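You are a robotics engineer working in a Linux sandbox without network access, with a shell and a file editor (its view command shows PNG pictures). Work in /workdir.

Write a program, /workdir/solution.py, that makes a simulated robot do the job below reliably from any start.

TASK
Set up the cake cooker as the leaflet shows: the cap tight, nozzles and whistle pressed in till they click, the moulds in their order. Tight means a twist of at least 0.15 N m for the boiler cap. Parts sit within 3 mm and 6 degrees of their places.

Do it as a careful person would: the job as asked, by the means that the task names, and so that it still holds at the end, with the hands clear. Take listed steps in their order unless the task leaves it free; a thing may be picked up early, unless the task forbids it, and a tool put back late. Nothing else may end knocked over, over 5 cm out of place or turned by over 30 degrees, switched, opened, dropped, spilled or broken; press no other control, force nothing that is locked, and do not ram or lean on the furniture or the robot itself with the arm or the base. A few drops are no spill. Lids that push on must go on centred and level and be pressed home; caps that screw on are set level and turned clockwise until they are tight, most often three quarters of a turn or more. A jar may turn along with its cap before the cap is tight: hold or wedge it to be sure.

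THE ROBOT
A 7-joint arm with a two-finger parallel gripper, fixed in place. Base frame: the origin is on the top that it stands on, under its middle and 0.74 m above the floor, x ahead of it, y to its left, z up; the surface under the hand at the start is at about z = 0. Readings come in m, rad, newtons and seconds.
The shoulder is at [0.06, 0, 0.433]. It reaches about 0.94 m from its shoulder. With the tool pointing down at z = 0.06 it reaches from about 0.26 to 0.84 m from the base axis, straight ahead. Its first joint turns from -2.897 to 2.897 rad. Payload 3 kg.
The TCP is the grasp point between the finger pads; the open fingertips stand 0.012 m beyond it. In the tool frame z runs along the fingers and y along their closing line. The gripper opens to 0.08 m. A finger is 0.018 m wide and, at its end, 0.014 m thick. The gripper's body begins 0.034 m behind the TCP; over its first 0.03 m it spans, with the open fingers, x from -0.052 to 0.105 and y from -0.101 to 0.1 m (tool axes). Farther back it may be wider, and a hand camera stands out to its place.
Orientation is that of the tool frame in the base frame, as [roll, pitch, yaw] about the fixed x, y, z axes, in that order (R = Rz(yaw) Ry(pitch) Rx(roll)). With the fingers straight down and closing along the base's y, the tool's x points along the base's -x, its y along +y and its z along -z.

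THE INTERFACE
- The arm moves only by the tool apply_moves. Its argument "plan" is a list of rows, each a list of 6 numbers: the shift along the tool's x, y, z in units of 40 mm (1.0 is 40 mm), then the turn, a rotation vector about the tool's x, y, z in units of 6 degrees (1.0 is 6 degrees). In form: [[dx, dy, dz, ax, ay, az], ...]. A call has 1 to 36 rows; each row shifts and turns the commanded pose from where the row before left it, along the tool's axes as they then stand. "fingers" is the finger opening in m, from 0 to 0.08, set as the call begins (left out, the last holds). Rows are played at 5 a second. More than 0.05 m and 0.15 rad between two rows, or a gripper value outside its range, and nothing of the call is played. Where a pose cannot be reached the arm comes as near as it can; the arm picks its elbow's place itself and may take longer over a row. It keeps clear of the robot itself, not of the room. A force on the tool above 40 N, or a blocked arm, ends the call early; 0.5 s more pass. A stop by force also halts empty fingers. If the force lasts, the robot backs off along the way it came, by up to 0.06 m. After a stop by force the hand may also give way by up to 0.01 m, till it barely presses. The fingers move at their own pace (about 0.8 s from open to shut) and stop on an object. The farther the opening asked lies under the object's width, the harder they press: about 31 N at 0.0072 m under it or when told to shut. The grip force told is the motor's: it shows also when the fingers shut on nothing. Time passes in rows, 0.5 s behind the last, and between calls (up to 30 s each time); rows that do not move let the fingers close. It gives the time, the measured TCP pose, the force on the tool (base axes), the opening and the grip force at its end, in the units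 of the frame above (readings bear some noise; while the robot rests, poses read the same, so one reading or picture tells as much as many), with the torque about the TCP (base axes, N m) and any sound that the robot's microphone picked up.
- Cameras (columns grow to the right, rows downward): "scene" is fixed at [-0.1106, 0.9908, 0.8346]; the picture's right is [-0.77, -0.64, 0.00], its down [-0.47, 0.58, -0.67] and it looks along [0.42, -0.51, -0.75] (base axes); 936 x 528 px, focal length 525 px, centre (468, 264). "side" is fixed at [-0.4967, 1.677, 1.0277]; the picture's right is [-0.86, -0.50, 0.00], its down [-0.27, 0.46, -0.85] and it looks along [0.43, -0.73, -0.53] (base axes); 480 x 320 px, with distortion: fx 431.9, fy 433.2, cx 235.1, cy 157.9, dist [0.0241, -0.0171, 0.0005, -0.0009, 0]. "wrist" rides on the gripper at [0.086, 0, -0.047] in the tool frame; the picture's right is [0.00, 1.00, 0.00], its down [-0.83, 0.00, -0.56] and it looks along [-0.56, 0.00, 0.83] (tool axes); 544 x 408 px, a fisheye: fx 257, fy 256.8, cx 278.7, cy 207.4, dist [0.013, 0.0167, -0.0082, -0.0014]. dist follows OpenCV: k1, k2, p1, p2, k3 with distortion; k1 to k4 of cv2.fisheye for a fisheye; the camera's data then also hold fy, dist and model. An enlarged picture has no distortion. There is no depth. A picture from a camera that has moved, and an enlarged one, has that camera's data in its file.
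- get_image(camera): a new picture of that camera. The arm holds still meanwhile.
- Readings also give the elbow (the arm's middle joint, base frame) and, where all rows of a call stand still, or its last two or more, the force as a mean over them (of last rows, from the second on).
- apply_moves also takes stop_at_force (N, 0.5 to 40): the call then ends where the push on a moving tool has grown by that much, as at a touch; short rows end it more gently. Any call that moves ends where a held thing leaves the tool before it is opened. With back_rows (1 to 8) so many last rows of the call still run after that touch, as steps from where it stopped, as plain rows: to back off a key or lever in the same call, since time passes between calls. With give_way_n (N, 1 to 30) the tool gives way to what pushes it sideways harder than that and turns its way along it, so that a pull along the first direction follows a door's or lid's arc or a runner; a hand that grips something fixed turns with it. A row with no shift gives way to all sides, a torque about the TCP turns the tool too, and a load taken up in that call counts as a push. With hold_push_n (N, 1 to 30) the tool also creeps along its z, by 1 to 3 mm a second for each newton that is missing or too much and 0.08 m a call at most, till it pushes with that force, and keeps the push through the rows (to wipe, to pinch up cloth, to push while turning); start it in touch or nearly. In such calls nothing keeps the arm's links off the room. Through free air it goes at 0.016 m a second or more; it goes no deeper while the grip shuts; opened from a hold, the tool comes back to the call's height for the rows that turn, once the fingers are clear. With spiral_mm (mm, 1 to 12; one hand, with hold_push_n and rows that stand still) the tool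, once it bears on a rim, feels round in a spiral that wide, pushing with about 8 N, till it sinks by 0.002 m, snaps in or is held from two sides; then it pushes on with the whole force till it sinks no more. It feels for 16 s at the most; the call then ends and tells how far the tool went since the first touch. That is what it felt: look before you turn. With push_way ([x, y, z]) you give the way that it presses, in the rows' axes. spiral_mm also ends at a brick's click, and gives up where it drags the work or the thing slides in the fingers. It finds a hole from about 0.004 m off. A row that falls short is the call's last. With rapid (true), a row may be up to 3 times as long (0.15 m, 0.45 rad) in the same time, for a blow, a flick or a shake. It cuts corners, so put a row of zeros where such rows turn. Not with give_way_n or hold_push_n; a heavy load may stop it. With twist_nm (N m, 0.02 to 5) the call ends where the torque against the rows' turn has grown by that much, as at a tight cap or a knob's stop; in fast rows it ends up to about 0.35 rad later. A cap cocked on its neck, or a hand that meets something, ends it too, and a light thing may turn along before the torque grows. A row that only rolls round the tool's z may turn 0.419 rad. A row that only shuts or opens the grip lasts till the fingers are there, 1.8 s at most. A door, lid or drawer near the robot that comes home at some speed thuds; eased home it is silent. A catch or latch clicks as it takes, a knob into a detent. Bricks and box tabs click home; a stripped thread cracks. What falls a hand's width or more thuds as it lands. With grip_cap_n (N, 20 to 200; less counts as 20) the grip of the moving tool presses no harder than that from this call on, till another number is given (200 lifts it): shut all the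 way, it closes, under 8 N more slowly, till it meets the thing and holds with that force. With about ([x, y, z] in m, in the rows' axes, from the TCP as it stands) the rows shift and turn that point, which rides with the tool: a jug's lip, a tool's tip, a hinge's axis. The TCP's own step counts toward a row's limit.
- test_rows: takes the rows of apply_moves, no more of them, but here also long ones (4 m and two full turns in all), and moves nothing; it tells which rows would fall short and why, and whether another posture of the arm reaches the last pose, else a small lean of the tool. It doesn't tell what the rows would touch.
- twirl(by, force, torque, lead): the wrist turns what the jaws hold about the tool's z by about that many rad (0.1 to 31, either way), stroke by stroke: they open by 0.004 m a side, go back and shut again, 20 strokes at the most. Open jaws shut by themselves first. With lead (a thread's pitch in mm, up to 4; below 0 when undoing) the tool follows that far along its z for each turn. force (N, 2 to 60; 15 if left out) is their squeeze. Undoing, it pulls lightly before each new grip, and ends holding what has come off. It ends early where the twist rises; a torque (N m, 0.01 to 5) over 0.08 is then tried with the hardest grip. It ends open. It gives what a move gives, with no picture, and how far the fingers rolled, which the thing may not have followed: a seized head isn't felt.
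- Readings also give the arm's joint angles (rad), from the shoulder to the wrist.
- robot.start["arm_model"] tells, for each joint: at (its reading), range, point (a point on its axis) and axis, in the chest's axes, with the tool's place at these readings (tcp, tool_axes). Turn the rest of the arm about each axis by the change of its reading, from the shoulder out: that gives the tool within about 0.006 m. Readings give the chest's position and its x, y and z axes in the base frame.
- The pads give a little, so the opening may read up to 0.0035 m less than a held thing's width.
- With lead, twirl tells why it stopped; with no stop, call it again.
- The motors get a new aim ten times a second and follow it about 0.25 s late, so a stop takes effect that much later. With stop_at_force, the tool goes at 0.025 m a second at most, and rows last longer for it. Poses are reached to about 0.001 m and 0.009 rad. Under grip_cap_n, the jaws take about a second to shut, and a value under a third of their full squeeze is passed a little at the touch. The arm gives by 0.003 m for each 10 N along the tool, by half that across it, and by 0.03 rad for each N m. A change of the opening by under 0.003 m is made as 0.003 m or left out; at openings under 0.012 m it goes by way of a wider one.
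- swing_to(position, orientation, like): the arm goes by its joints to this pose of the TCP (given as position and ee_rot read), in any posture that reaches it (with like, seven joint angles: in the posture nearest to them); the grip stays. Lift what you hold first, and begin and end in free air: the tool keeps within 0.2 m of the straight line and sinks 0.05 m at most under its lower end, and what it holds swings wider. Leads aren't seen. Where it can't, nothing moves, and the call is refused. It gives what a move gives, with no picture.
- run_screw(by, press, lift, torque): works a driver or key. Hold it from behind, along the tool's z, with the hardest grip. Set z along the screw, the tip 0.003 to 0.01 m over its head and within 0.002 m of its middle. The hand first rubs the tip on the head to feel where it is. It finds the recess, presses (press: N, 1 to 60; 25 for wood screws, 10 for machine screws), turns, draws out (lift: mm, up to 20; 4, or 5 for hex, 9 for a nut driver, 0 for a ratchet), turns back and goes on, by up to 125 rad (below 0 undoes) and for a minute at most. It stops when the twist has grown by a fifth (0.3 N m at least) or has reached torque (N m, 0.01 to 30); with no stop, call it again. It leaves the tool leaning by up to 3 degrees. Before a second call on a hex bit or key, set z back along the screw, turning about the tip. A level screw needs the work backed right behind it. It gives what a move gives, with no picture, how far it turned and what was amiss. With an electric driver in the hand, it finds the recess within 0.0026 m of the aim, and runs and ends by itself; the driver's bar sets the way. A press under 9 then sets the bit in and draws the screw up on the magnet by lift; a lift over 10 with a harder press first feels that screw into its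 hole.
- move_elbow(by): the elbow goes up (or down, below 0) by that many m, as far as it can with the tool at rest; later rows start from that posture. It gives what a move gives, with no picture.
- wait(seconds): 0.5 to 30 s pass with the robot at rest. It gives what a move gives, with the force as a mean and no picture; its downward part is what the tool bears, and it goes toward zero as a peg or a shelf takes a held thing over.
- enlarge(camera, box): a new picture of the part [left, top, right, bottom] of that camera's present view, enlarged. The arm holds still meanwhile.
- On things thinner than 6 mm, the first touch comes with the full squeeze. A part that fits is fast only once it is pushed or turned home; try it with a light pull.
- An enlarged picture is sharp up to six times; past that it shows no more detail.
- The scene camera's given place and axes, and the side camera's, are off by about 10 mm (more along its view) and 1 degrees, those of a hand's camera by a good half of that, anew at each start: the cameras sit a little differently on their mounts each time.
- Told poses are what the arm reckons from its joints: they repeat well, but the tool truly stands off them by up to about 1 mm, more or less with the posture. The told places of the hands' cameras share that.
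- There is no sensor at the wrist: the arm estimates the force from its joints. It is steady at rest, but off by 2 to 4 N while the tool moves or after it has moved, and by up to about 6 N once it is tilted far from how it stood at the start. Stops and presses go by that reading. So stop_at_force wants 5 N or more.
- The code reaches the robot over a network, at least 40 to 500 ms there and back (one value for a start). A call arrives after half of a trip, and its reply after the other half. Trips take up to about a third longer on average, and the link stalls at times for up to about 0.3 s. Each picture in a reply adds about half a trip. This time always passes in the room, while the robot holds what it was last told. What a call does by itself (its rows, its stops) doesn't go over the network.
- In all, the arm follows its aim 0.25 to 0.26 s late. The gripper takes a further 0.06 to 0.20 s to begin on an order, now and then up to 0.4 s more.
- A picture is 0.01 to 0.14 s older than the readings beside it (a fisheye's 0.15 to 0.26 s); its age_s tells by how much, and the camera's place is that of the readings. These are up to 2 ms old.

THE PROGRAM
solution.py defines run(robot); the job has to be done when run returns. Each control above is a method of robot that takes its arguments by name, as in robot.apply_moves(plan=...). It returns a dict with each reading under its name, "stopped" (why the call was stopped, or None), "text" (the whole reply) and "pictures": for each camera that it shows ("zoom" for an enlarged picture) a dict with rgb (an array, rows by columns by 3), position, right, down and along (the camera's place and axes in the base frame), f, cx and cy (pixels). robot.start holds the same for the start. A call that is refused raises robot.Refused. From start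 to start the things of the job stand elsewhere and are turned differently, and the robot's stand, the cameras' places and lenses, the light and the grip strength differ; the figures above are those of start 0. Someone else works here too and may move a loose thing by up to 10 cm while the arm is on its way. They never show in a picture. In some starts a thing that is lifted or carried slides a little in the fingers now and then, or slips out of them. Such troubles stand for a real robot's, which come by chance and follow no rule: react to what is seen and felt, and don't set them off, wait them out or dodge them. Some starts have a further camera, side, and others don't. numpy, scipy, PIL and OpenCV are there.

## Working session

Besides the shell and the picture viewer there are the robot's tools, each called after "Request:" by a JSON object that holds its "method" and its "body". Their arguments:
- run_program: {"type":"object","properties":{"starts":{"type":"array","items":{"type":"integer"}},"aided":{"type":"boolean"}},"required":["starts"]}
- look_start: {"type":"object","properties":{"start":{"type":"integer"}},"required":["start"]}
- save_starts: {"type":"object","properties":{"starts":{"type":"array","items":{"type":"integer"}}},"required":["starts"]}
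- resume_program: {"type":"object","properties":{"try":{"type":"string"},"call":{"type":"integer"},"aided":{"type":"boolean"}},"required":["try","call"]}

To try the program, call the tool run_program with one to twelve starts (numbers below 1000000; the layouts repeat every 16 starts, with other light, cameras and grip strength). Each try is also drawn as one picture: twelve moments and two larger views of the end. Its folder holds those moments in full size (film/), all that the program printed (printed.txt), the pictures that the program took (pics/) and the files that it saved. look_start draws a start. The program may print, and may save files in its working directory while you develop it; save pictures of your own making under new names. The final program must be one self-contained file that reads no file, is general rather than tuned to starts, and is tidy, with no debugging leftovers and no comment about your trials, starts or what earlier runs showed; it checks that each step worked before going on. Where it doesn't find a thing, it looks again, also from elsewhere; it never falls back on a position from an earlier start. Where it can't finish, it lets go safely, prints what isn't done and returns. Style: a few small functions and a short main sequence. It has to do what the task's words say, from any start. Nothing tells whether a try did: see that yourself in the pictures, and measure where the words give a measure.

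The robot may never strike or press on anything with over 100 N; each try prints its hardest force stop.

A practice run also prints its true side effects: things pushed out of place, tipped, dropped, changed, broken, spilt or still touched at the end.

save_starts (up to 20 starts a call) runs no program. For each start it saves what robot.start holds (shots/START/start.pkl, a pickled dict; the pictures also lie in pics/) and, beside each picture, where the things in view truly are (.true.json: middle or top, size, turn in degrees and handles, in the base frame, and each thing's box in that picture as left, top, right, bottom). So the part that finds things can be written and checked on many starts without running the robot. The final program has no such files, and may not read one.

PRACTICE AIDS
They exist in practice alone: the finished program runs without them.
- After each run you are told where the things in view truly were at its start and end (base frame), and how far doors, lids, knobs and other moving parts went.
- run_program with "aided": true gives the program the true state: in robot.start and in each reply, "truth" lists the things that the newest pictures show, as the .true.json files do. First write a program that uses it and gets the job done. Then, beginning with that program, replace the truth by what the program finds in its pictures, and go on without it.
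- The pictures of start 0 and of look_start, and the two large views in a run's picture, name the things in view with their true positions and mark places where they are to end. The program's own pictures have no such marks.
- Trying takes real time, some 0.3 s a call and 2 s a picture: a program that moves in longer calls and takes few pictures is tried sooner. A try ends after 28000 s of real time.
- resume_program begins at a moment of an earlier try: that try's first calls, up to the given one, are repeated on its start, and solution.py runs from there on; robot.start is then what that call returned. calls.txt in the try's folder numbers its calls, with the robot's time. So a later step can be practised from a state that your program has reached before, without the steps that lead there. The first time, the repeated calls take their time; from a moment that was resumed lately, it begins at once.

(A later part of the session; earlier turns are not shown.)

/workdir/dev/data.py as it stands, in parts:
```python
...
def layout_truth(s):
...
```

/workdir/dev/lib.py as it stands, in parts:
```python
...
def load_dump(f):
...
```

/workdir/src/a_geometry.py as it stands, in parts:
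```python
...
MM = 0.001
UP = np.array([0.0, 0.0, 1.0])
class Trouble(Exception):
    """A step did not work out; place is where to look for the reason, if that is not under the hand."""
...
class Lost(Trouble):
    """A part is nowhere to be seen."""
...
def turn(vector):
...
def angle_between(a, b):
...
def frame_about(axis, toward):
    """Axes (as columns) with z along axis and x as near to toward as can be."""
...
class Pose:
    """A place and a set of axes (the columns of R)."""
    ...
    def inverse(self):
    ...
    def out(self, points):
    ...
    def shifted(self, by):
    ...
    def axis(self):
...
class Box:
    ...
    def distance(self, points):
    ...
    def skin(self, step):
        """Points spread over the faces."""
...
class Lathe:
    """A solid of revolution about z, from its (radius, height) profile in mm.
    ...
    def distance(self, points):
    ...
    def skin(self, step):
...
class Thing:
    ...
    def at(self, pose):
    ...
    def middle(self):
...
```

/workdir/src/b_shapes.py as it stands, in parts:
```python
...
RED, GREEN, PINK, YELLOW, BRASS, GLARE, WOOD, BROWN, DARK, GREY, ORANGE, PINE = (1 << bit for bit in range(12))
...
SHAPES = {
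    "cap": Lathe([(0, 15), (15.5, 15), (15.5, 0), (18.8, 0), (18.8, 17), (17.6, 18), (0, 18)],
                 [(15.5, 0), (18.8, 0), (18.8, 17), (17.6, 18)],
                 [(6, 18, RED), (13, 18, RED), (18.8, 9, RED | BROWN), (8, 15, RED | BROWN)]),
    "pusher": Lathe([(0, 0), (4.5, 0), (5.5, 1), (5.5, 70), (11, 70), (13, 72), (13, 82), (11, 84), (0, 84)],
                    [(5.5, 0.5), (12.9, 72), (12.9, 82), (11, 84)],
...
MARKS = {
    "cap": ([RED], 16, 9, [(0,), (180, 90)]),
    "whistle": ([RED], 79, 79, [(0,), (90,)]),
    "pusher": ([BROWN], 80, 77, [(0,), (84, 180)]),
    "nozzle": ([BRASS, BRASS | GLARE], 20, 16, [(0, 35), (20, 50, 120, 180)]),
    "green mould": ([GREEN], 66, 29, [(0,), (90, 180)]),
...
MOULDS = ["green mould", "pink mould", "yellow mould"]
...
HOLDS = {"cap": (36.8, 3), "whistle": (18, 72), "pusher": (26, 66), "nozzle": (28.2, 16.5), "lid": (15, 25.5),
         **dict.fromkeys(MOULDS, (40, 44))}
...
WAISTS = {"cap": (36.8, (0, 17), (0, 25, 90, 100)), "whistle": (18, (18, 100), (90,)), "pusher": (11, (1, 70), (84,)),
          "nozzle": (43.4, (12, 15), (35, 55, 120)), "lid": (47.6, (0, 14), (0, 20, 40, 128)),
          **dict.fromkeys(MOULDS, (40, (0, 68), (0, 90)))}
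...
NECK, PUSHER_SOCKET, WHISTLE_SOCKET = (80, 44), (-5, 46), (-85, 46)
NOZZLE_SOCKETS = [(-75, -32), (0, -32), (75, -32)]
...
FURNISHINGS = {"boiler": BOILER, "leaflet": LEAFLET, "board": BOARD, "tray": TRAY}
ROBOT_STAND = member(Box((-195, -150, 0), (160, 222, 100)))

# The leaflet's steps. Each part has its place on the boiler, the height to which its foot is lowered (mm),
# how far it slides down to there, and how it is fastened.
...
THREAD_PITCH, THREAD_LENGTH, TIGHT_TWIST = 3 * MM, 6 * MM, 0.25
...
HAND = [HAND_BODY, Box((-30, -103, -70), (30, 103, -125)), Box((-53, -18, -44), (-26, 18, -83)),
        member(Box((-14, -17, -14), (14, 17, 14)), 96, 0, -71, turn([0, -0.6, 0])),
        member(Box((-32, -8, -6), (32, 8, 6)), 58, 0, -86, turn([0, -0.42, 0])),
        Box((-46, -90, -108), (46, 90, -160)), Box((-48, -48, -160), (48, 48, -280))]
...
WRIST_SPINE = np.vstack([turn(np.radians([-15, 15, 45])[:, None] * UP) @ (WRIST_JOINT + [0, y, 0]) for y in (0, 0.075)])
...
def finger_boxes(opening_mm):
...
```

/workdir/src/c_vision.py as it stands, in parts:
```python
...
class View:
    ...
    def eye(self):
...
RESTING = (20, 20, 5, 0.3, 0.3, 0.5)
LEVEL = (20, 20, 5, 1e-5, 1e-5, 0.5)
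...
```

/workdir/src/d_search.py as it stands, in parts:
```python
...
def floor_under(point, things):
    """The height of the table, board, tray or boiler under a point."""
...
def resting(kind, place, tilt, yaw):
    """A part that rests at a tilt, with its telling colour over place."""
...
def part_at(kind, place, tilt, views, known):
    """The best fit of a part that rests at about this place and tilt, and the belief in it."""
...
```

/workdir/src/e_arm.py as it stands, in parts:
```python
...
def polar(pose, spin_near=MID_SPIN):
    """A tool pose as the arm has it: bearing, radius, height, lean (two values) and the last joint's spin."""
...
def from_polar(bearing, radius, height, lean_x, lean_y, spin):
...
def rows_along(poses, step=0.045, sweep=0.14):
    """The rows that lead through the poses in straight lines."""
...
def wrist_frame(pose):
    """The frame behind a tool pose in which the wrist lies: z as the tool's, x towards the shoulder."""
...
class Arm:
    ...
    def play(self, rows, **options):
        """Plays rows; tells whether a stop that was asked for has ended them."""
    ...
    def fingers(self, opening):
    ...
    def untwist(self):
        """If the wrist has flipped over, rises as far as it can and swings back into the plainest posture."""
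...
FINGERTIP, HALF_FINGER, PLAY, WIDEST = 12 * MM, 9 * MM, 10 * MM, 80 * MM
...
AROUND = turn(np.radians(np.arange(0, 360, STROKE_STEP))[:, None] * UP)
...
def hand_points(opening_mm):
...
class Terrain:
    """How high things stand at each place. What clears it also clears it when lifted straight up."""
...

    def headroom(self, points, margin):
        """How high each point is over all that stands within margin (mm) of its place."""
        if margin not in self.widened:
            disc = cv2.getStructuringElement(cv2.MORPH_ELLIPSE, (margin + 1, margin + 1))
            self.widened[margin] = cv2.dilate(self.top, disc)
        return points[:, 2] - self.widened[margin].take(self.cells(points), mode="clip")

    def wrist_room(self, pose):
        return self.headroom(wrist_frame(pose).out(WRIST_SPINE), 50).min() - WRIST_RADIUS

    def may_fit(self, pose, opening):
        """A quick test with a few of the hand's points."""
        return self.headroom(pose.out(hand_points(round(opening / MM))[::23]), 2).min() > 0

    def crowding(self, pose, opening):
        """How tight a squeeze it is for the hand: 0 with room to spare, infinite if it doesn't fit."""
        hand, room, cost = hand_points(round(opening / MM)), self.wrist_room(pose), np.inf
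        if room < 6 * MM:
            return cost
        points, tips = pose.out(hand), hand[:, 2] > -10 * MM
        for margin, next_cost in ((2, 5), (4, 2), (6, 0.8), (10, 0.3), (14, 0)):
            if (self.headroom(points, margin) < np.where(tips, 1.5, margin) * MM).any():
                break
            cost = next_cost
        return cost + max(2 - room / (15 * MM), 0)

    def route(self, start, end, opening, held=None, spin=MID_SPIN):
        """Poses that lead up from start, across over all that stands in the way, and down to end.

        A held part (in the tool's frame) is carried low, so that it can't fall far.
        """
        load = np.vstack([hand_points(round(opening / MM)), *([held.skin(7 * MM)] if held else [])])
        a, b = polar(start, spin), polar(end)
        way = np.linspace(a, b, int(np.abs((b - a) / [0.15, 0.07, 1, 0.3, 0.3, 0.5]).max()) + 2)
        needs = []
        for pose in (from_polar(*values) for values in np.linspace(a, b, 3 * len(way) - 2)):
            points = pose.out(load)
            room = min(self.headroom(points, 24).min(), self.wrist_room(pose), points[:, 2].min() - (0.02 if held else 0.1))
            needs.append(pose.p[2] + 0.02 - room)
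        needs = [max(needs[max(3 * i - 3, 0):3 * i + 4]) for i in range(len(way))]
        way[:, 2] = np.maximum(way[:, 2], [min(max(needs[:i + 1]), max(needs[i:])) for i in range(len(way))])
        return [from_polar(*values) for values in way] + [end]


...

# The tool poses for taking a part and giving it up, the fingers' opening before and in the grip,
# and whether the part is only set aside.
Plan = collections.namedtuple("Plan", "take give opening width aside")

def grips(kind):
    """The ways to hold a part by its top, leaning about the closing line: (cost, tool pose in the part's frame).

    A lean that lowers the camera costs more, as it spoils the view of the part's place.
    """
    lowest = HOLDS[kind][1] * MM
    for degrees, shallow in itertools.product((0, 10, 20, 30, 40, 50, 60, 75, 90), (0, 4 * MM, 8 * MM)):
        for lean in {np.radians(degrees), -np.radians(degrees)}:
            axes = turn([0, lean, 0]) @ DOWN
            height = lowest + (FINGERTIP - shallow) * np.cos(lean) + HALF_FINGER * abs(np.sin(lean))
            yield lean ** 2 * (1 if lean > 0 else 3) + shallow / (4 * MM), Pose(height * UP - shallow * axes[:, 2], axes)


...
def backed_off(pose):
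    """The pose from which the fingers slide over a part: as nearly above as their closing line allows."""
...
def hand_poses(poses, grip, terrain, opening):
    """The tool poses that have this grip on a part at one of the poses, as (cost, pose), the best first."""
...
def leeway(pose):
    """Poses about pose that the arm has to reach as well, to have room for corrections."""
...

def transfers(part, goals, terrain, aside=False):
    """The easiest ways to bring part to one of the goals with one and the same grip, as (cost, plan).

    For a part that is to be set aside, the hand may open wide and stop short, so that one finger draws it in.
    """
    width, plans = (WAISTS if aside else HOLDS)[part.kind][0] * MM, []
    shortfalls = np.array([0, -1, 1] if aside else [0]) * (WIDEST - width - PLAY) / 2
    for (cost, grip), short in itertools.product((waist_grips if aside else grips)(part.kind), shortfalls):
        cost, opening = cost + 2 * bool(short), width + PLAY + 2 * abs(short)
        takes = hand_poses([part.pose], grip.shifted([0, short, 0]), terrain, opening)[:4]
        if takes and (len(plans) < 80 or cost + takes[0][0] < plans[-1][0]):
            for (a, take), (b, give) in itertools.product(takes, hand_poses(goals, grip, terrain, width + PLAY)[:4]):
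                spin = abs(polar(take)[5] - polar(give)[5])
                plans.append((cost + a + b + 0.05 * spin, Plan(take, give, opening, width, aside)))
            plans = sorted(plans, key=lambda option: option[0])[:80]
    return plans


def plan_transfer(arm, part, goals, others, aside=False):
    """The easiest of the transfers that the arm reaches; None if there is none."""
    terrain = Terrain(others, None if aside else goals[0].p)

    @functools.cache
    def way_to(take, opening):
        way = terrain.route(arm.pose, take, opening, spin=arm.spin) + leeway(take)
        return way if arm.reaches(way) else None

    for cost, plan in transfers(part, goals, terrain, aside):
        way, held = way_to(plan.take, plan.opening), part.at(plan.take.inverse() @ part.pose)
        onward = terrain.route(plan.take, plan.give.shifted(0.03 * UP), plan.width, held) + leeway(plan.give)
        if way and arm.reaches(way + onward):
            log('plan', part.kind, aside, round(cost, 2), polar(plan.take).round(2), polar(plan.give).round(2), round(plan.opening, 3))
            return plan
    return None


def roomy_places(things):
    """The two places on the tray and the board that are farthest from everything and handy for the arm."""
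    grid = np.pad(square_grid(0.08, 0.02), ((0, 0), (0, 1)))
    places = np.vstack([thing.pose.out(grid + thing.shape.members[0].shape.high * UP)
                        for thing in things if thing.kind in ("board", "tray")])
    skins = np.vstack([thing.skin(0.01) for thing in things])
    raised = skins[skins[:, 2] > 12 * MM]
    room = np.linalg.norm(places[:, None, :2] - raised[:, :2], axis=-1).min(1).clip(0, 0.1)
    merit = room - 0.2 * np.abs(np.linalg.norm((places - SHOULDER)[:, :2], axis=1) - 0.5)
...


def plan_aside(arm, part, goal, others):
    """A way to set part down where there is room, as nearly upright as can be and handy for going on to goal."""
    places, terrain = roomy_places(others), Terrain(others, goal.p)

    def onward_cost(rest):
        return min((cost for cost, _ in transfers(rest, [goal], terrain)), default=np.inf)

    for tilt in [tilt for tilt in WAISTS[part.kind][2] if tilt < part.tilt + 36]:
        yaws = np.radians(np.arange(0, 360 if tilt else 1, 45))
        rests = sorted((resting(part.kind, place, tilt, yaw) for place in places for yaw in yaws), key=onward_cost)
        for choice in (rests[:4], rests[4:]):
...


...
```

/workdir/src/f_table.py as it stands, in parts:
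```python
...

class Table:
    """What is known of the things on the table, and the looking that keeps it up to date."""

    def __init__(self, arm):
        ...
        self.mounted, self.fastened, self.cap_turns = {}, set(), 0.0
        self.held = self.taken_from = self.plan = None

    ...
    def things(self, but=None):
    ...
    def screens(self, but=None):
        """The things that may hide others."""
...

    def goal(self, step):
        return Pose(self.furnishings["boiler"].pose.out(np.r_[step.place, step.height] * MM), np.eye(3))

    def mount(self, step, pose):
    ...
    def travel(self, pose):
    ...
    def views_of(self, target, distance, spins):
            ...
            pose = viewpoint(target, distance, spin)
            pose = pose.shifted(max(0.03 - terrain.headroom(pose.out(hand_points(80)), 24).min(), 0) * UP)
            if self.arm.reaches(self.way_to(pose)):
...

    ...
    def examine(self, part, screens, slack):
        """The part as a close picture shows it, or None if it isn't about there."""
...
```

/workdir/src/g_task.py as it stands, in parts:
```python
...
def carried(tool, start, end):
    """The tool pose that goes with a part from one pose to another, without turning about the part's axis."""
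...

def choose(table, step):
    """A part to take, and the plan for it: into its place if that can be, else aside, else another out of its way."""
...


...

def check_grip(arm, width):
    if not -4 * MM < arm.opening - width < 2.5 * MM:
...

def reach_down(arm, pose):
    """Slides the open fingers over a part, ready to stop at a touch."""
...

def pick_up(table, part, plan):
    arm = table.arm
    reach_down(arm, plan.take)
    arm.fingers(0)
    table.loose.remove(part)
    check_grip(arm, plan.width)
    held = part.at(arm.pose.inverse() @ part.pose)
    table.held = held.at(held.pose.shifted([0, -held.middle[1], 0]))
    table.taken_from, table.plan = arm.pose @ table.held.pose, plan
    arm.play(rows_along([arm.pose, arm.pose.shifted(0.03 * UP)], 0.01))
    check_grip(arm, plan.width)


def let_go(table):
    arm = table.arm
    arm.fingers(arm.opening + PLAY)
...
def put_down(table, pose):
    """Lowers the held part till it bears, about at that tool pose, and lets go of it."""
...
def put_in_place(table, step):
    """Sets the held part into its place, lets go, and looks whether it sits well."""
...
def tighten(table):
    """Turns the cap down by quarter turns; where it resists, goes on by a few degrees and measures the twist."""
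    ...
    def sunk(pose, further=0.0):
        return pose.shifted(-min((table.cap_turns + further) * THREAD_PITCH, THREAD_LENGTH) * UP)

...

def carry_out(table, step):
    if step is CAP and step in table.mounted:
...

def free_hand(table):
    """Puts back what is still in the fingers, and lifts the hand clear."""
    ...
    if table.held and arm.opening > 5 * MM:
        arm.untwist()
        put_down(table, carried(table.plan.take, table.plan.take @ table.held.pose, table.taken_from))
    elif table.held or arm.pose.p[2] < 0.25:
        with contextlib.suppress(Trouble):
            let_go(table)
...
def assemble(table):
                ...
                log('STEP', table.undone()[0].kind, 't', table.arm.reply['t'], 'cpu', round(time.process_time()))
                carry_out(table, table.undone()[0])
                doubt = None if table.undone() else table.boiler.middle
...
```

```bash
cd /workdir && python3 - <<'EOF'
p='src/e_arm.py'; s=open(p).read()
a=s.index('    def headroom(self'); b=s.index('    def wrist_room')
s=s[:a]+'''    def heights(self, cells, margin):
        """The height of the highest thing within margin (mm) of each cell."""
        if margin not in self.widened:
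            disc = cv2.getStructuringElement(cv2.MORPH_ELLIPSE, (margin + 1, margin + 1))
            self.widened[margin] = cv2.dilate(self.top, disc)
        return self.widened[margin].take(cells, mode="clip")

    def headroom(self, points, margin):
        """How high the points are, at the least, over all that stands within margin (mm) of their places."""
        return (points[:, 2] - self.heights(self.cells(points), margin)).min()

'''+s[b:]
s=s.replace("self.headroom(wrist_frame(pose).out(WRIST_SPINE), 50).min()","self.headroom(wrist_frame(pose).out(WRIST_SPINE), 50)")
s=s.replace("[::23]), 2).min() > 0","[::23]), 2) > 0")
s=s.replace("self.headroom(points, 24).min(),","self.headroom(points, 24),")
s=s.replace('''        points, tips = pose.out(hand), hand[:, 2] > -10 * MM
''','''        points, tips = pose.out(hand), hand[:, 2] > -10 * MM
        cells = self.cells(points)
''')
s=s.replace("if (self.headroom(points, margin) < np.where(tips, 1.5, margin) * MM).any():","if (points[:, 2] - self.heights(cells, margin) < np.where(tips, 1.5, margin) * MM).any():")
s=s.replace('''# The tool poses for taking a part and giving it up, the fingers' opening before and in the grip,
# and whether the part is only set aside.
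Plan = collections.namedtuple("Plan", "take give opening width aside")''','''# How awkward a plan is, its tool poses for taking a part and giving it up, the fingers' opening before and in
# the grip, and whether the part is only set aside.
Plan = collections.namedtuple("Plan", "cost take give opening width aside")''')
s=s.replace("with one and the same grip, as (cost, plan).","with one and the same grip.")
s=s.replace("plans[-1][0])","plans[-1].cost)")
s=s.replace("plans.append((cost + a + b + 0.05 * spin, Plan(take, give, opening, width, aside)))","plans.append(Plan(cost + a + b + 0.05 * spin, take, give, opening, width, aside))")
s=s.replace("plans = sorted(plans, key=lambda option: option[0])[:80]","plans = sorted(plans, key=lambda plan: plan.cost)[:80]")
s=s.replace("for cost, plan in transfers(part, goals, terrain, aside):","for plan in transfers(part, goals, terrain, aside):")
s=s.replace("aside, round(cost, 2), polar(plan.take)","aside, round(plan.cost, 2), polar(plan.take)")
s=s.replace("min((cost for cost, _ in transfers(rest, [goal], terrain)), default=np.inf)","min((plan.cost for plan in transfers(rest, [goal], terrain)), default=np.inf)")
s=s.replace("    for tilt in [tilt for tilt in WAISTS[part.kind][2] if tilt < part.tilt + 36]:\n","    tilts = WAISTS[part.kind][2]\n    for tilt in [tilt for tilt in tilts if tilt < part.tilt + 36] or tilts:\n")
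open(p,'w').write(s)

p='src/f_table.py'; s=open(p).read()
s=s.replace("terrain.headroom(pose.out(hand_points(80)), 24).min()","terrain.headroom(pose.out(hand_points(80)), 24)")
s=s.replace('''    def goal(self, step):''','''    def due(self):
        """The steps that may come next: those that the leaflet shows in the same panel as the first one undone."""
        undone = self.undone()
        return [step for step in undone if step.panel == undone[0].panel]

    def goal(self, step):''')
open(p,'w').write(s)

p='src/b_shapes.py'; s=open(p).read()
a=s.index("# The leaflet's steps."); b=s.index("THREAD_PITCH, THREAD_LENGTH")
s=s[:a]+'''# The leaflet's steps, by its panels. Each part has its place on the boiler, the height to which its foot is
# lowered (mm), how far it slides down to there, and how it is fastened.
Step = collections.namedtuple("Step", "panel kind place height depth fastening")
CAP = Step(2, "cap", NECK, 93, 6, "thread")
STEPS = [CAP,
         Step(3, "whistle", WHISTLE_SOCKET, 85, 14, "click"),
         Step(3, "pusher", PUSHER_SOCKET, 85, 14, None),
         *(Step(4, "nozzle", place, 87, 12, "click") for place in NOZZLE_SOCKETS),
         *(Step(5, kind, place, 102, 15, None) for kind, place in zip(MOULDS, NOZZLE_SOCKETS)),
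         *(Step(6, "lid", place, 157, 13, None) for place in NOZZLE_SOCKETS)]
'''+s[b:]
open(p,'w').write(s)

p='src/g_task.py'; s=open(p).read()
a=s.index('def choose'); b=s.index('def check_grip')
s=s[:a]+'''def ways_on(table, jobs):
    """The ways to get on with one of the jobs, as (step, part, plan), in the order of preference.

    A part goes into its place if that can be, else aside; failing that, another is taken out of its way.
    """
    arm = table.arm
    for step, parts in jobs:
        for planner, part in itertools.product((plan_direct, plan_aside), parts):
            if plan := planner(arm, part, table.goal(step), table.things(part)):
                yield step, part, plan
    (step, (part, *_)), goal = jobs[0], table.goal(jobs[0][0])
    for other in table.loose:
        rest = [thing for thing in table.things(part) if thing is not other]
        if 0 < np.linalg.norm(other.middle - part.middle) < 0.15:
            freed = plan_direct(arm, part, goal, rest) or plan_aside(arm, part, goal, rest)
            if freed and (plan := plan_aside(arm, other, goal, table.things(other))):
                yield step, other, plan._replace(cost=plan.cost + freed.cost)


def choose(table):
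    """The first way to get on that isn't awkward, or else the least awkward one."""
    jobs, awkward = [], []
    for step in table.due():
        parts = [part for part in table.loose if part.kind == step.kind]
        if parts:
            jobs.append((step, sorted(parts, key=lambda part: np.linalg.norm(part.middle - table.goal(step).p))))
    if not jobs:
        raise Lost(f"can't find a {table.due()[0].kind}")
    for step, part, plan in ways_on(table, jobs):
        if plan.cost < 6:
            return step, part, plan
        awkward.append((step, part, plan))
    if awkward:
        return min(awkward, key=lambda way: way[2].cost)
    part = jobs[0][1][0]
    table.loose.remove(part)
    raise Trouble(f"no grip on the {part.kind} fits", part.middle)


def approach(table):
    """Brings the open hand over a part and looks at it closely; gives the step, the part and the plan for it."""
    for _ in range(3):
        step, part, plan = choose(table)
        table.arm.fingers(plan.opening)
        table.travel(backed_off(plan.take).shifted(0.04 * UP))
        seen = table.examine(part, table.screens(part), RESTING if 5 < part.tilt < 175 else LEVEL)
        table.loose.remove(part)
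        if seen is None:
            break
        table.loose.append(seen)
        take = carried(plan.take, part.pose, seen.pose)
        if np.linalg.norm(take.p - plan.take.p) < 4 * MM and angle_between(take.axis, plan.take.axis) < 6:
            if table.arm.reaches([backed_off(take), take]):
                return step, seen, plan._replace(take=take)
    raise Trouble(f"the {part.kind} isn't where it was", part.middle)


'''+s[b:]
a=s.index('def carry_out'); b=s.index('def free_hand')
s=s[:a]+'''def take_next_step(table):
    if CAP in table.mounted and CAP not in table.fastened:
        return tighten(table)
    step, part, plan = approach(table)
    pick_up(table, part, plan)
    if plan.aside:
        put_down(table, plan.give)
        raise Trouble(f"the {part.kind} had to be set aside first")
    put_in_place(table, step)


'''+s[b:]
s=s.replace("carry_out(table, table.undone()[0])","take_next_step(table)")
open(p,'w').write(s)
p='src/e_arm.py'; s=open(p).read()
s=s.replace('''def roomy_places''','''def plan_direct(arm, part, goal, others):
    return plan_transfer(arm, part, [goal], others)


def roomy_places''')
open(p,'w').write(s)
EOF
cat > dev/mc.py <<'EOF'
# Monte Carlo of the planner on dropped parts: python3 dev/mc.py SEED0 N [kinds]
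exec(open('/workdir/dev/data.py').read())
np.set_printoptions(suppress=True,linewidth=200,precision=3)
class A:
    pose=from_polar(0.7,0.5,0.3,0,0,-0.8); spin=-0.8
    def reaches(s,p): return True
TILTS={'cap':[0,180,180,90],'whistle':[90],'pusher':[84],'nozzle':[35,180,120,180],'lid':[0,128,128],**dict.fromkeys(MOULDS,[90])}
SETTLE={55:35,25:0,100:90,20:0,40:0}
def full_truth(s):
    T=layout_truth(s)
    for g in glob.glob(f'/workdir/runs/*_start*/d001_stock.pkl'):
        if int(g.split('start')[1].split('/')[0])%16==s and len([t for t in T if t.kind in FURNISHINGS])<4:
            T+=[t for t in load_dump(g)['things'] if t.kind in FURNISHINGS and t.kind not in [u.kind for u in T]]
    return T
def case(seed,kinds):
    rng=np.random.default_rng(seed); s=int(rng.integers(16)); T=full_truth(s)
    tb=Table(A()); tb.furnishings={t.kind:t for t in T if t.kind in FURNISHINGS}; tb.loose=[t for t in T if t.kind in SHAPES]
    steps=[st for st in STEPS if not kinds or st.kind.split()[-1] in kinds]; target=steps[rng.integers(len(steps))]
    for st in STEPS:
        c=[p for p in tb.loose if p.kind==st.kind]
        if not c: return None
        p=min(c,key=lambda p:np.linalg.norm(p.middle-tb.goal(st).p)); tb.loose.remove(p)
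        if st==target: break
        tb.mount(st,tb.goal(st)); tb.fastened.add(st)
    tilt=int(rng.choice(TILTS[st.kind]))
    for _ in range(200):
        pl=p.middle+(tb.goal(st).p-p.middle)*rng.random()**2+rng.normal(0,0.035,3); pl[2]=floor_under(pl,tb.things())
        part=resting(st.kind,pl,tilt,rng.random()*6.283); sk=part.skin(0.004)
        if all(t.distance(sk).min()>-0.7*MM for t in tb.things()) and all(abs(floor_under(q,tb.things())-pl[2])<0.02 for q in sk[::40]) and ROBOT_STAND.distance(sk).min()>0: break
    tb.loose.append(part)
    return s,tb,st,part,tilt
if __name__=='__main__':
  for seed in range(int(sys.argv[1]),int(sys.argv[1])+int(sys.argv[2])):
    c=case(seed,sys.argv[3:])
    if not c: continue
    s,tb,st,part,tilt=c; out=[]; t0=time.time(); where=part.middle; ok='FAIL'
    for _ in range(7):
        try: step,q,plan=choose(tb)
        except Trouble as e: out.append(str(e)); break
        tb.loose.remove(q); out.append(f"{'*' if q is part else q.kind[:4]}{'a' if plan.aside else 'd'}{plan.cost:.1f}{'R' if plan.opening>plan.width+0.012 else ''}")
        if not plan.aside:
            tb.mount(step,tb.goal(step)); tb.fastened.add(step)
            if q is part: ok='ok'; break
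        else:
            m=q.at(plan.take.inverse()@q.pose); m=m.at(plan.give@m.pose.shifted([0,-m.middle[1],0])); t=min(WAISTS[q.kind][2]+(q.tilt,),key=lambda t:abs(t-m.tilt)); t=SETTLE.get(t,t)
            pl=m.pose.out(UP*MARKS[q.kind][2 if t else 1]*MM); pl[2]=floor_under(pl,tb.things()); n=resting(q.kind,pl,t,np.arctan2(m.pose.axis[1],m.pose.axis[0])); tb.loose.append(n); out[-1]+=f'>{t:.0f}'
            if q is part: part=n
    print(ok,seed,'L',s,st.kind,tilt,where,' '.join(out),f'{time.time()-t0:.0f}s',flush=True)
EOF
sed -i 's/^class Table:/class Table:/' src/f_table.py; (OMP_NUM_THREADS=1 timeout 560 python3 dev/mc.py 0 60 > /tmp/a.txt 2>&1 & OMP_NUM_THREADS=1 timeout 560 python3 dev/mc.py 100 60 > /tmp/b.txt 2>&1; wait); cat /tmp/a.txt /tmp/b.txt | sort -k5,5 | cut -c1-150
```

```text
ok 113 L 4 cap 90 [0.269 0.505 0.028] *a1.2>90 *d4.7 15s
ok 29 L 14 cap 180 [0.375 0.364 0.018] pusha11.4>84 *a4.3>90 *a3.7>0 *d0.1 64s
ok 1 L 7 green mould 90 [0.308 0.121 0.024] *a4.9>90 *d4.4 6s
ok 109 L 8 green mould 90 [ 0.375 -0.034  0.024] *a1.6>90 *d3.6 8s
ok 16 L 8 green mould 90 [0.388 0.131 0.02 ] pinkd0.3 yelld0.3 *a1.9>90 *d3.8 19s
ok 6 L 7 green mould 90 [0.351 0.116 0.024] *d3.7 0s
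FAIL 108 L 0 lid 128 [0.206 0.148 0.02 ] lidd1.3 *a1.1>128 *a0.7>128 *a0.7>128 *a0.7>128 *a0.7>128 *a0.7>128 167s
FAIL 119 L 6 lid 128 [0.23  0.091 0.02 ] no grip on the lid fits 28s
FAIL 14 L 2 lid 128 [0.155 0.281 0.016] lidd1.1 lidd1.4 no grip on the lid fits 25s
ok 10 L 12 lid 0 [ 0.27  -0.195  0.022] *d0.8 1s
ok 100 L 12 lid 0 [ 0.156 -0.253  0.022] *d0.6 1s
ok 101 L 4 lid 128 [0.276 0.102 0.02 ] *a3.8>0 *d0.1 25s
ok 104 L 11 lid 128 [0.249 0.032 0.02 ] lidd1.1 *a4.2>128 *a7.2>0 *d0.3 56s
ok 106 L 8 lid 128 [ 0.346 -0.085  0.02 ] *a9.4>0 *d0.3 31s
ok 110 L 9 lid 128 [0.305 0.086 0.02 ] *a4.6>0 *d0.3 29s
ok 117 L 2 lid 0 [0.308 0.171 0.022] *d1.1 1s
ok 118 L 6 lid 128 [ 0.263 -0.008  0.02 ] *a4.1>128 *a5.2>0 *d0.3 59s
ok 120 L 5 lid 0 [0.225 0.099 0.022] *d4.2 0s
ok 122 L 13 lid 0 [0.285 0.105 0.023] *d1.5 1s
ok 13 L 14 lid 128 [ 0.233 -0.061  0.02 ] lidd0.8 *a12.8R>0 *d0.3 28s
ok 17 L 11 lid 0 [0.202 0.044 0.022] *d2.8 0s
ok 21 L 4 lid 128 [0.241 0.131 0.02 ] lidd1.4 lidd1.1 *a11.4>128 *a6.4>0 *d0.1 50s
ok 28 L 10 lid 0 [ 0.341 -0.004  0.022] *d0.7 0s
ok 4 L 11 lid 128 [ 0.191 -0.042  0.02 ] *a7.2>128 *a8.0R>0 *d0.3 56s
ok 5 L 10 lid 0 [0.236 0.052 0.022] lidd1.0 lidd0.8 *d12.1 17s
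ok 9 L 6 lid 128 [0.337 0.001 0.02 ] lidd0.9 *a2.2>128 *a4.3>0 *d0.3 64s
ok 103 L 8 nozzle 35 [0.087 0.61  0.015] nozzd0.1 *d0.8 1s
ok 12 L 9 nozzle 180 [0.257 0.616 0.024] nozzd0.7 nozzd0.5 *a2.9>120 *a5.1>35 *d0.3 35s
ok 18 L 14 nozzle 35 [0.163 0.535 0.024] *d2.7 1s
ok 19 L 9 nozzle 180 [0.236 0.64  0.024] *a5.3>120 *a10.7R>35 *d0.3 33s
ok 2 L 13 nozzle 35 [0.13  0.492 0.024] *d0.3 1s
ok 20 L 14 nozzle 180 [0.177 0.336 0.015] nozzd0.6 nozzd0.7 *a4.7>120 *a2.6>120 *a4.6>35 *d0.3 47s
ok 22 L 12 nozzle 120 [0.529 0.274 0.028] nozzd1.0 *a4.7>35 *d0.3 11s
ok 24 L 6 nozzle 180 [0.194 0.474 0.024] nozzd0.3 nozzd0.6 *a3.1>120 *a5.0>35 *d0.3 32s
ok 26 L 13 nozzle 120 [0.284 0.761 0.019] *a2.6>35 *d0.3 15s
ok 8 L 11 nozzle 35 [0.171 0.397 0.015] *d0.7 0s
ok 0 L 13 pink mould 90 [ 0.396 -0.032  0.024] *d5.2 0s
ok 105 L 4 pink mould 90 [ 0.311 -0.062  0.024] *a5.3>0 *d0.1 4s
ok 107 L 1 pink mould 90 [ 0.413 -0.005  0.024] *a3.9>0 *d0.6 5s
ok 121 L 4 pink mould 90 [ 0.379 -0.071  0.024] *d4.7 0s
ok 7 L 15 pink mould 90 [ 0.425 -0.072  0.024] *a5.1>0 *d0.6 6s
FAIL 116 L 3 pusher 84 [0.396 0.374 0.01 ] yella5.7>0 *a5.0>84 yella2.4>0 yella2.4>0 yella2.4>0 yella2.4>0 yella2.4>0 64s
FAIL 102 L 7 whistle 90 [0.43  0.538 0.018] *a1.9>90 *a1.8>90 *a1.8>90 *a1.8>90 *a1.8>90 *a1.8>90 *a1.8>90 14s
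FAIL 11 L 2 whistle 90 [0.335 0.602 0.018] *a2.6>90 *a2.3>90 *a2.3>90 *a2.3>90 *a2.3>90 *a2.3>90 *a2.3>90 12s
FAIL 111 L 7 whistle 90 [0.375 0.63  0.018] *a4.1R>90 *a1.8>90 *a1.8>90 *a1.8>90 *a1.8>90 *a1.8>90 *a1.8>90 14s
FAIL 112 L 3 whistle 90 [0.348 0.484 0.018] *a3.9>90 *a3.9R>90 *a1.8>90 *a1.8>90 *a1.8>90 *a1.8>90 *a1.8>90 15s
FAIL 25 L 8 whistle 90 [0.378 0.445 0.018] *a1.8>90 *a1.8>90 *a1.8>90 *a1.8>90 *a1.8>90 *a1.8>90 *a1.8>90 11s
FAIL 3 L 12 whistle 90 [0.711 0.094 0.018] *a3.1>90 *a1.8>90 *a1.8>90 *a1.8>90 *a1.8>90 *a1.8>90 *a1.8>90 14s
FAIL 123 L 0 yellow mould 90 [0.443 0.372 0.02 ] no grip on the yellow mould fits 4s
FAIL 27 L 0 yellow mould 90 [0.415 0.324 0.02 ] no grip on the yellow mould fits 4s
ok 114 L 2 yellow mould 90 [0.394 0.202 0.024] *a6.1R>90 *d4.1 5s
ok 115 L 10 yellow mould 90 [0.321 0.041 0.024] *a5.1>90 *d3.8 5s
ok 15 L 14 yellow mould 90 [0.367 0.011 0.024] *d3.9 0s
ok 23 L 0 yellow mould 90 [0.406 0.4   0.02 ] *a3.5>90 *d4.6 5s
```

```bash
cd /workdir && python3 - <<'EOF'
p='src/e_arm.py'; s=open(p).read()
s=s.replace("(0, 4 * MM, 8 * MM)","(0, 4 * MM, 9 * MM)")
s=s.replace('''# How awkward a plan is, its tool poses for taking a part and giving it up, the fingers' opening before and in
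# the grip, and whether the part is only set aside.
Plan = collections.namedtuple("Plan", "cost take give opening width aside")''','''# How awkward a plan is, its tool poses for taking a part and giving it up, the part in the tool's frame,
# the fingers' opening before and in the grip, and whether the part is only set aside.
Plan = collections.namedtuple("Plan", "cost take give held opening width aside")''')
a=s.index('def transfers('); b=s.index('def plan_transfer')
s=s[:a]+'''def rough_starts(width):
    """How the wide open hand may stand off its grip, for the closing fingers to draw a part in or turn it.

    Gives (cost, pose in the tool's frame).
    """
    for side in (-1, 1):
        yield 2, Pose([0, side * (WIDEST - width - PLAY) / 2, 0], np.eye(3))
        yield from ((degrees / 10, Pose(0 * UP, turn(side * np.radians(degrees) * UP))) for degrees in (20, 40, 65))


def sweeps_freely(tool, part, terrain, opening, width):
    """Whether the open fingers fit round part, and meet nothing else as they close."""
    return (part.distance(tool.out(hand_points(round(opening / MM)))).min() > 2 * MM
            and all(terrain.crowding(tool, between) < np.inf for between in np.linspace(width, opening, 4)))


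def transfers(part, goals, terrain, aside=False):
    """The easiest ways to bring part to one of the goals with one and the same grip."""
    width, plans = (WAISTS if aside else HOLDS)[part.kind][0] * MM, []
    holds = list((waist_grips if aside else grips)(part.kind))
    starts = [(0, Pose(0 * UP, np.eye(3))), *(rough_starts(width) if aside else [])]
    for (roughness, start), (cost, grip) in itertools.product(starts, holds):
        opening, limit = WIDEST if roughness else width + PLAY, plans[-1].cost if len(plans) == 80 else np.inf
        takes = hand_poses([part.pose], grip @ start, terrain, opening)[:4] if cost + roughness < limit else []
        takes = [(cost + roughness + a, take) for a, take in takes if cost + roughness + a < limit
                 and (not roughness or sweeps_freely(take, part, terrain, opening, width))]
        gives = hand_poses(goals, grip, terrain, width + PLAY)[:4] if takes else []
        for (a, take), (b, give) in itertools.product(takes, gives):
            spin = abs(polar(take)[5] - polar(give)[5])
            plans.append(Plan(a + b + 0.05 * spin, take, give, part.at(grip.inverse()), opening, width, aside))
        plans = sorted(plans, key=lambda plan: plan.cost)[:80]
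    return plans


'''+s[b:]
s=s.replace('''        way, held = way_to(plan.take, plan.opening), part.at(plan.take.inverse() @ part.pose)
        onward = terrain.route(plan.take, plan.give.shifted(0.03 * UP), plan.width, held) + leeway(plan.give)
''','''        way = way_to(plan.take, plan.opening)
        onward = terrain.route(plan.take, plan.give.shifted(0.03 * UP), plan.width, plan.held) + leeway(plan.give)
''')
s=s.replace("places, terrain = roomy_places(others), Terrain(others, goal.p)","places, terrain = roomy_places(others + [part]), Terrain(others, goal.p)")
s=s.replace("yaws = np.radians(np.arange(0, 360 if tilt else 1, 45))","yaws = np.random.permutation(8 if tilt else 1) * np.pi / 4")
s=s.replace("for place in places for yaw in yaws), key=onward_cost)","for yaw in yaws for place in places), key=onward_cost)")
open(p,'w').write(s)
p='src/g_task.py'; s=open(p).read()
a=s.index('def pick_up'); b=s.index('def let_go')
s=s[:a]+'''def pick_up(table, part, plan):
    """Grips a part and lifts it a little. For setting it aside, any hold on it will do."""
    arm = table.arm
    reach_down(arm, plan.take)
    arm.fingers(0)
    table.loose.remove(part)
    width = max(arm.opening, 10 * MM) if plan.aside else plan.width
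    check_grip(arm, width)
    table.held, table.plan = plan.held, plan
    arm.play(rows_along([arm.pose, arm.pose.shifted(0.03 * UP)], 0.01))
    check_grip(arm, width)
    table.taken_from = plan.take @ plan.held.pose


'''+s[b:]
s=s.replace('''    table.held, table.plan = plan.held, plan
    arm.play(rows_along([arm.pose, arm.pose.shifted(0.03 * UP)], 0.01))
    check_grip(arm, width)
    table.taken_from = plan.take @ plan.held.pose
''','''    table.held, table.plan = plan.held, plan
    arm.play(rows_along([arm.pose, arm.pose.shifted(0.03 * UP)], 0.01))
    check_grip(arm, width)
''')
s=s.replace('''        arm.untwist()
        put_down(table, carried(table.plan.take, table.plan.take @ table.held.pose, table.taken_from))
''','''        arm.untwist()
        take = table.plan.take
        put_down(table, carried(take, take @ table.held.pose, take @ table.plan.held.pose))
''')
open(p,'w').write(s)
p='src/f_table.py'; s=open(p).read()
s=s.replace("self.held = self.taken_from = self.plan = None","self.held = self.plan = None")
open(p,'w').write(s)
p='dev/mc.py'; s=open(p).read()
s=s.replace("m=q.at(plan.take.inverse()@q.pose); m=m.at(plan.give@m.pose.shifted([0,-m.middle[1],0]));","m=q.at(plan.give@plan.held.pose);")
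s=s.replace("for seed in range(int(sys.argv[1]),int(sys.argv[1])+int(sys.argv[2])):","for seed in (range(int(sys.argv[1]),int(sys.argv[1])+int(sys.argv[2])) if ',' not in sys.argv[1] else eval(sys.argv[1])):")
open(p,'w').write(s)
EOF
(OMP_NUM_THREADS=1 timeout 560 python3 dev/mc.py 102,11,3,25,123,119,108,106 60 > /tmp/a.txt 2>&1 & OMP_NUM_THREADS=1 timeout 560 python3 dev/mc.py 111,112,27,14,116,29,19,21 60 > /tmp/b.txt 2>&1; wait); cat /tmp/a.txt /tmp/b.txt | sort -k5,5 | cut -c1-150
```

```text
FAIL 29 L 14 cap 180 [0.375 0.364 0.018] *a10.6>90 nozza7.5>35 nozza7.8>35 nozza7.4>35 nozza7.4>35 nozza7.4>35 nozza7.4>35 401s
FAIL 119 L 6 lid 128 [0.23  0.091 0.02 ] no grip on the lid fits 22s
ok 106 L 8 lid 128 [ 0.346 -0.085  0.02 ] *a9.4R>0 *d0.1 49s
ok 108 L 0 lid 128 [0.206 0.148 0.02 ] lidd1.3 *a3.0>128 *a5.7>0 *d0.1 73s
ok 14 L 2 lid 128 [0.155 0.281 0.016] lidd1.1 lidd1.4 *a10.2R>128 *a9.9R>0 *d0.4 66s
ok 116 L 3 pusher 84 [0.396 0.374 0.01 ] yella5.7>0 *a5.0>84 *a4.0>84 *a3.6>84 *d5.3 16s
FAIL 102 L 7 whistle 90 [0.43  0.538 0.018] *a1.9>90 *a1.8>90 *a1.8>90 *a2.2>90 *a2.1>90 *a1.8>90 *a1.8>90 18s
FAIL 11 L 2 whistle 90 [0.335 0.602 0.018] *a3.0>90 *a2.7>90 *a2.2>90 *a2.2>90 *a2.2>90 *a2.2>90 *a2.2>90 20s
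FAIL 111 L 7 whistle 90 [0.375 0.63  0.018] *a4.5R>90 *a1.8>90 *a1.8>90 *a1.8>90 *a1.8>90 *a1.8>90 *a1.8>90 17s
FAIL 112 L 3 whistle 90 [0.348 0.484 0.018] *a3.9>90 *a1.9>90 *a1.8>90 *a1.8>90 *a1.8>90 *a1.8>90 *a1.8>90 16s
FAIL 25 L 8 whistle 90 [0.378 0.445 0.018] *a1.8>90 *a2.5>90 *a2.5>90 *a2.5>90 *a2.5>90 *a2.5>90 *a2.5>90 19s
FAIL 3 L 12 whistle 90 [0.711 0.094 0.018] *a2.3>90 *a1.8>90 *a1.8>90 *a1.8>90 *a1.8>90 *a1.8>90 *a1.8>90 13s
ok 123 L 0 yellow mould 90 [0.443 0.372 0.02 ] *a8.6R>90 *d4.4 6s
ok 27 L 0 yellow mould 90 [0.415 0.324 0.02 ] *a6.6R>90 *d4.4 7s
```

```bash
cd /workdir && cat > dev/t15.py <<'EOF'
import sys; sys.argv=['x']
exec(open('/workdir/dev/mc.py').read().split("if __name__")[0])
s,tb,st,part,tilt=case(11,[]); others=tb.things(part); goal=tb.goal(st); T=Terrain(others,goal.p)
for pl in roomy_places(others):
  rest=resting('whistle',pl,90,0.8); print(pl,rest.middle)
  for c,g in grips('whistle'):
    if abs(g.R[0,2])>0.7:
        tk=hand_poses([rest.pose],g,T,0.028); gv=hand_poses([goal],g,T,0.028)
        tool=Pose(rest.pose.p,frame_about(rest.pose.axis,UP))@g
        t2=Pose(rest.pose.p,frame_about(rest.pose.axis,UP)@AROUND[18])@g
        tool=min((tool,t2),key=lambda t:t.axis[2])
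        print(round(c,2),round(np.degrees(np.arcsin(g.R[0,2]))),len(tk),len(gv),[round(float(tool.out(b.skin(0.007))[:,2].min()-pl[2])*1000,1) for b in HAND[:5]+finger_boxes(28)[:1]])
EOF
OMP_NUM_THREADS=1 python3 dev/t15.py | head -32
```

```text
[0.331 0.57  0.009] [0.311 0.549 0.018]
0.76 -50 0 26 [21.5, 43.3, 59.4, -15.6, 6.2, -6.0]
2.28 50 0 25 [21.5, 43.3, 8.6, 109.8, 97.6, -6.0]
1.76 -50 0 26 [24.6, 46.4, 62.5, -12.5, 9.3, -2.9]
3.28 50 0 25 [24.6, 46.4, 11.7, 112.9, 100.7, -2.9]
3.01 -50 0 26 [28.4, 50.2, 66.3, -8.7, 13.1, 0.9]
4.53 50 0 25 [28.4, 50.2, 15.5, 116.7, 104.5, 0.9]
1.1 -60 0 25 [27.9, 54.6, 60.1, 3.8, 25.0, -5.9]
3.29 60 0 24 [27.9, 54.6, 20.6, 103.5, 103.2, -5.9]
2.1 -60 0 25 [31.4, 58.1, 63.6, 7.3, 28.5, -2.4]
4.29 60 0 24 [31.4, 58.1, 24.1, 106.9, 106.7, -2.4]
3.35 -60 1 25 [35.7, 62.4, 67.9, 11.6, 32.8, 1.9]
5.54 60 1 24 [35.7, 62.4, 28.4, 111.3, 111.0, 1.9]
1.71 -75 0 0 [36.4, 68.9, 58.2, 33.0, 52.2, -4.9]
5.14 75 0 0 [36.4, 68.9, 37.8, 84.6, 96.1, -4.9]
2.71 -75 0 0 [40.3, 72.7, 62.1, 36.9, 56.1, -1.1]
6.14 75 0 0 [40.3, 72.7, 41.6, 88.4, 100.0, -1.1]
3.96 -75 1 0 [45.1, 77.5, 66.9, 41.7, 60.9, 3.8]
7.39 75 1 0 [45.1, 77.5, 46.5, 93.3, 104.8, 3.8]
2.47 -90 0 0 [43.0, 79.0, 53.0, 60.5, 76.5, -3.0]
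7.4 90 0 0 [43.0, 79.0, 53.0, 60.5, 76.5, -3.0]
3.47 -90 0 0 [47.0, 83.0, 57.0, 64.5, 80.5, 1.0]
8.4 90 0 0 [47.0, 83.0, 57.0, 64.5, 80.5, 1.0]
4.72 -90 1 0 [52.0, 88.0, 62.0, 69.5, 85.5, 6.0]
9.65 90 0 0 [52.0, 88.0, 62.0, 69.5, 85.5, 6.0]
[0.349 0.148 0.004] [0.329 0.127 0.013]
0.76 -50 0 26 [21.5, 43.3, 59.4, -15.6, 6.2, -6.0]
2.28 50 0 25 [21.5, 43.3, 8.6, 109.8, 97.6, -6.0]
1.76 -50 0 26 [24.6, 46.4, 62.5, -12.5, 9.3, -2.9]
3.28 50 0 25 [24.6, 46.4, 11.7, 112.9, 100.7, -2.9]
3.01 -50 0 26 [28.4, 50.2, 66.3, -8.7, 13.1, 0.9]
4.53 50 0 25 [28.4, 50.2, 15.5, 116.7, 104.5, 0.9]
```

```bash
cd /workdir && python3 - <<'EOF'
p='src/g_task.py'; s=open(p).read()
a=s.index('def ways_on'); b=s.index('def approach')
s=s[:a]+'''def make_room(table, part, goal):
    """A neighbour that keeps the hand from part, and the plan for setting it aside."""
    for other in table.loose:
        rest = [thing for thing in table.things(part) if thing is not other]
        in_the_way = 0 < np.linalg.norm(other.middle - part.middle) < 0.15 and (
            plan_direct(table.arm, part, goal, rest) or plan_aside(table.arm, part, goal, rest))
        if in_the_way and (plan := plan_aside(table.arm, other, goal, table.things(other))):
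            return other, plan
    table.loose.remove(part)
    raise Trouble(f"no grip on the {part.kind} fits", part.middle)


def choose(table):
    """A step that is due, a part and a plan: into its place if that can be, else aside, else making room for it."""
    stuck, awkward = [], []
    for step in table.due():
        goal = table.goal(step)
        parts = sorted((part for part in table.loose if part.kind == step.kind),
                       key=lambda part: np.linalg.norm(part.middle - goal.p))
        for planner, part in itertools.product((plan_direct, plan_aside), parts):
            plan = planner(table.arm, part, goal, table.things(part))
            if plan and (not plan.aside or plan.cost < 6):
                return step, part, plan
            (awkward if plan else stuck).append((step, part, plan))
    if awkward:
        return min(awkward, key=lambda choice: choice[2].cost)
    if not stuck:
        raise Lost(f"can't find a {table.due()[0].kind}")
    step, part, _ = stuck[0]
    return step, *make_room(table, part, table.goal(step))


'''+s[b:]
open(p,'w').write(s)
EOF
(OMP_NUM_THREADS=1 timeout 560 python3 dev/mc.py 102,11,3,25,29 60 > /tmp/a.txt 2>&1 & OMP_NUM_THREADS=1 timeout 560 python3 dev/mc.py 200 14 cap > /tmp/b.txt 2>&1; wait); cat /tmp/a.txt /tmp/b.txt | sort -k5,5 | cut -c1-150
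```

```text
FAIL 204 L 11 cap 180 [0.431 0.279 0.009] no grip on the cap fits 33s
ok 200 L 0 cap 180 [0.285 0.48  0.093] *a11.9>90 *a8.4R>0 *d0.5 44s
ok 201 L 4 cap 90 [0.226 0.377 0.103] *d5.0 0s
ok 202 L 2 cap 180 [0.326 0.512 0.018] *a5.5>90 *a10.1R>0 *d0.1 27s
ok 203 L 5 cap 90 [0.444 0.446 0.019] *a6.0R>90 *d5.2 13s
ok 205 L 8 cap 90 [0.336 0.473 0.028] *a12.3R>0 *d0.4 12s
ok 206 L 8 cap 90 [0.312 0.446 0.028] *a7.8R>0 *d0.4 12s
ok 207 L 1 cap 180 [0.37  0.553 0.018] *a10.2>90 *a4.2R>90 *d6.2 42s
ok 208 L 14 cap 90 [0.317 0.232 0.103] *a0.7>90 *d4.0 19s
ok 209 L 11 cap 180 [0.318 0.264 0.093] *a6.4>90 *a2.3>90 *d6.0 55s
ok 210 L 4 cap 180 [0.277 0.276 0.093] *a5.7>90 *d4.9 23s
ok 211 L 2 cap 180 [0.259 0.522 0.018] *a10.1R>90 *a13.6R>0 *d0.5 28s
ok 212 L 0 cap 180 [0.337 0.57  0.018] *a10.4>90 *a1.8>90 *d14.5 33s
ok 213 L 2 cap 180 [0.303 0.433 0.093] *a10.2>90 *a2.6>90 *d7.9 40s
ok 29 L 14 cap 180 [0.375 0.364 0.018] *a10.6>90 *a8.6R>0 *d0.1 37s
ok 102 L 7 whistle 90 [0.43  0.538 0.018] *d6.8 0s
ok 11 L 2 whistle 90 [0.335 0.602 0.018] *d6.7 0s
ok 25 L 8 whistle 90 [0.378 0.445 0.018] *a1.8>90 *d7.3 3s
ok 3 L 12 whistle 90 [0.711 0.094 0.018] *a2.3>90 *d7.1 3s
```

```bash
cd /workdir && python3 - <<'EOF'
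p='src/e_arm.py'; s=open(p).read()
s=s.replace("yield 2, Pose([0, side","yield 4, Pose([0, side").replace("(degrees / 10, Pose","(3 + degrees / 10, Pose")
open(p,'w').write(s)
EOF
cat > dev/t16.py <<'EOF'
exec(open('/workdir/dev/data.py').read())
def cap(r,floor,extra):
    return Lathe([(0, floor), (r, floor), (r, 0), (18.8, 0), (18.8, 17), (17.6, 18), (0, 18)],
                 [(r, 0), (18.8, 0), (18.8, 17), (17.6, 18)]+extra,
                 [(6, 18, RED), (13, 18, RED), (18.8, 9, RED | BROWN), (8, floor, RED | BROWN)])
D=[('115 stock',load_dump('runs/020_start115/d003_stock.pkl'),(0.4357,0.2586,0)),('115 ex',load_dump('runs/020_start115/d004_examine.pkl'),(0.4357,0.2586,0)),('124 edge',load_dump('runs/020_start124/d003_stock.pkl'),(0.4755,0.0227,0)),('115 first',load_dump('runs/020_start115/d001_stock.pkl'),(0.413,0.389,0)),('110 first',load_dump('runs/020_start110/d001_stock.pkl'),(0.35,0.428,0.009)),('111 first',load_dump('runs/020_start111/d001_stock.pkl'),(0.397,0.499,0.009))]
for r,floor,ex in ((15.5,15,0),(14.4,15,0),(14.4,15,1),(14.4,16,1),(14.0,15,1),(14.8,15,1),(14.4,14,1)):
    SHAPES['cap']=cap(r,floor,[(r-0.3,floor-0.3)] if ex else [])
    out=[]
    for n,d,pl in D:
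        F=[t for t in d['things'] if t.kind!='cap']
        out.append(n+' '+'/'.join(f"{max([c[0] for c in part_at('cap',np.array(pl),t,d['views'],F)]+[0]):.2f}" for t in (0,180,20)))
    print(r,floor,ex,out)
EOF
OMP_NUM_THREADS=1 python3 dev/t16.py
```

```text
15.5 15 0 ['115 stock 0.71/0.83/0.63', '115 ex 0.61/0.78/0.48', '124 edge 0.45/0.36/0.76', '115 first 0.83/0.57/0.56', '110 first 0.73/0.57/0.53', '111 first 0.85/0.57/0.52']
14.4 15 0 ['115 stock 0.71/0.84/0.63', '115 ex 0.61/0.71/0.48', '124 edge 0.45/0.35/0.76', '115 first 0.83/0.59/0.56', '110 first 0.73/0.56/0.53', '111 first 0.85/0.57/0.52']
14.4 15 1 ['115 stock 0.71/0.81/0.63', '115 ex 0.61/0.63/0.48', '124 edge 0.45/0.34/0.76', '115 first 0.83/0.52/0.56', '110 first 0.73/0.47/0.53', '111 first 0.85/0.49/0.52']
14.4 16 1 ['115 stock 0.71/0.80/0.63', '115 ex 0.61/0.66/0.48', '124 edge 0.45/0.34/0.76', '115 first 0.83/0.52/0.56', '110 first 0.73/0.49/0.53', '111 first 0.85/0.49/0.52']
14.0 15 1 ['115 stock 0.71/0.74/0.63', '115 ex 0.61/0.62/0.48', '124 edge 0.45/0.31/0.76', '115 first 0.83/0.53/0.56', '110 first 0.73/0.51/0.53', '111 first 0.85/0.52/0.52']
14.8 15 1 ['115 stock 0.71/0.80/0.63', '115 ex 0.61/0.73/0.48', '124 edge 0.45/0.32/0.76', '115 first 0.83/0.52/0.56', '110 first 0.73/0.47/0.53', '111 first 0.85/0.49/0.52']
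14.4 14 1 ['115 stock 0.71/0.83/0.63', '115 ex 0.61/0.66/0.48', '124 edge 0.45/0.33/0.76', '115 first 0.83/0.52/0.56', '110 first 0.73/0.47/0.53', '111 first 0.85/0.50/0.52']
```

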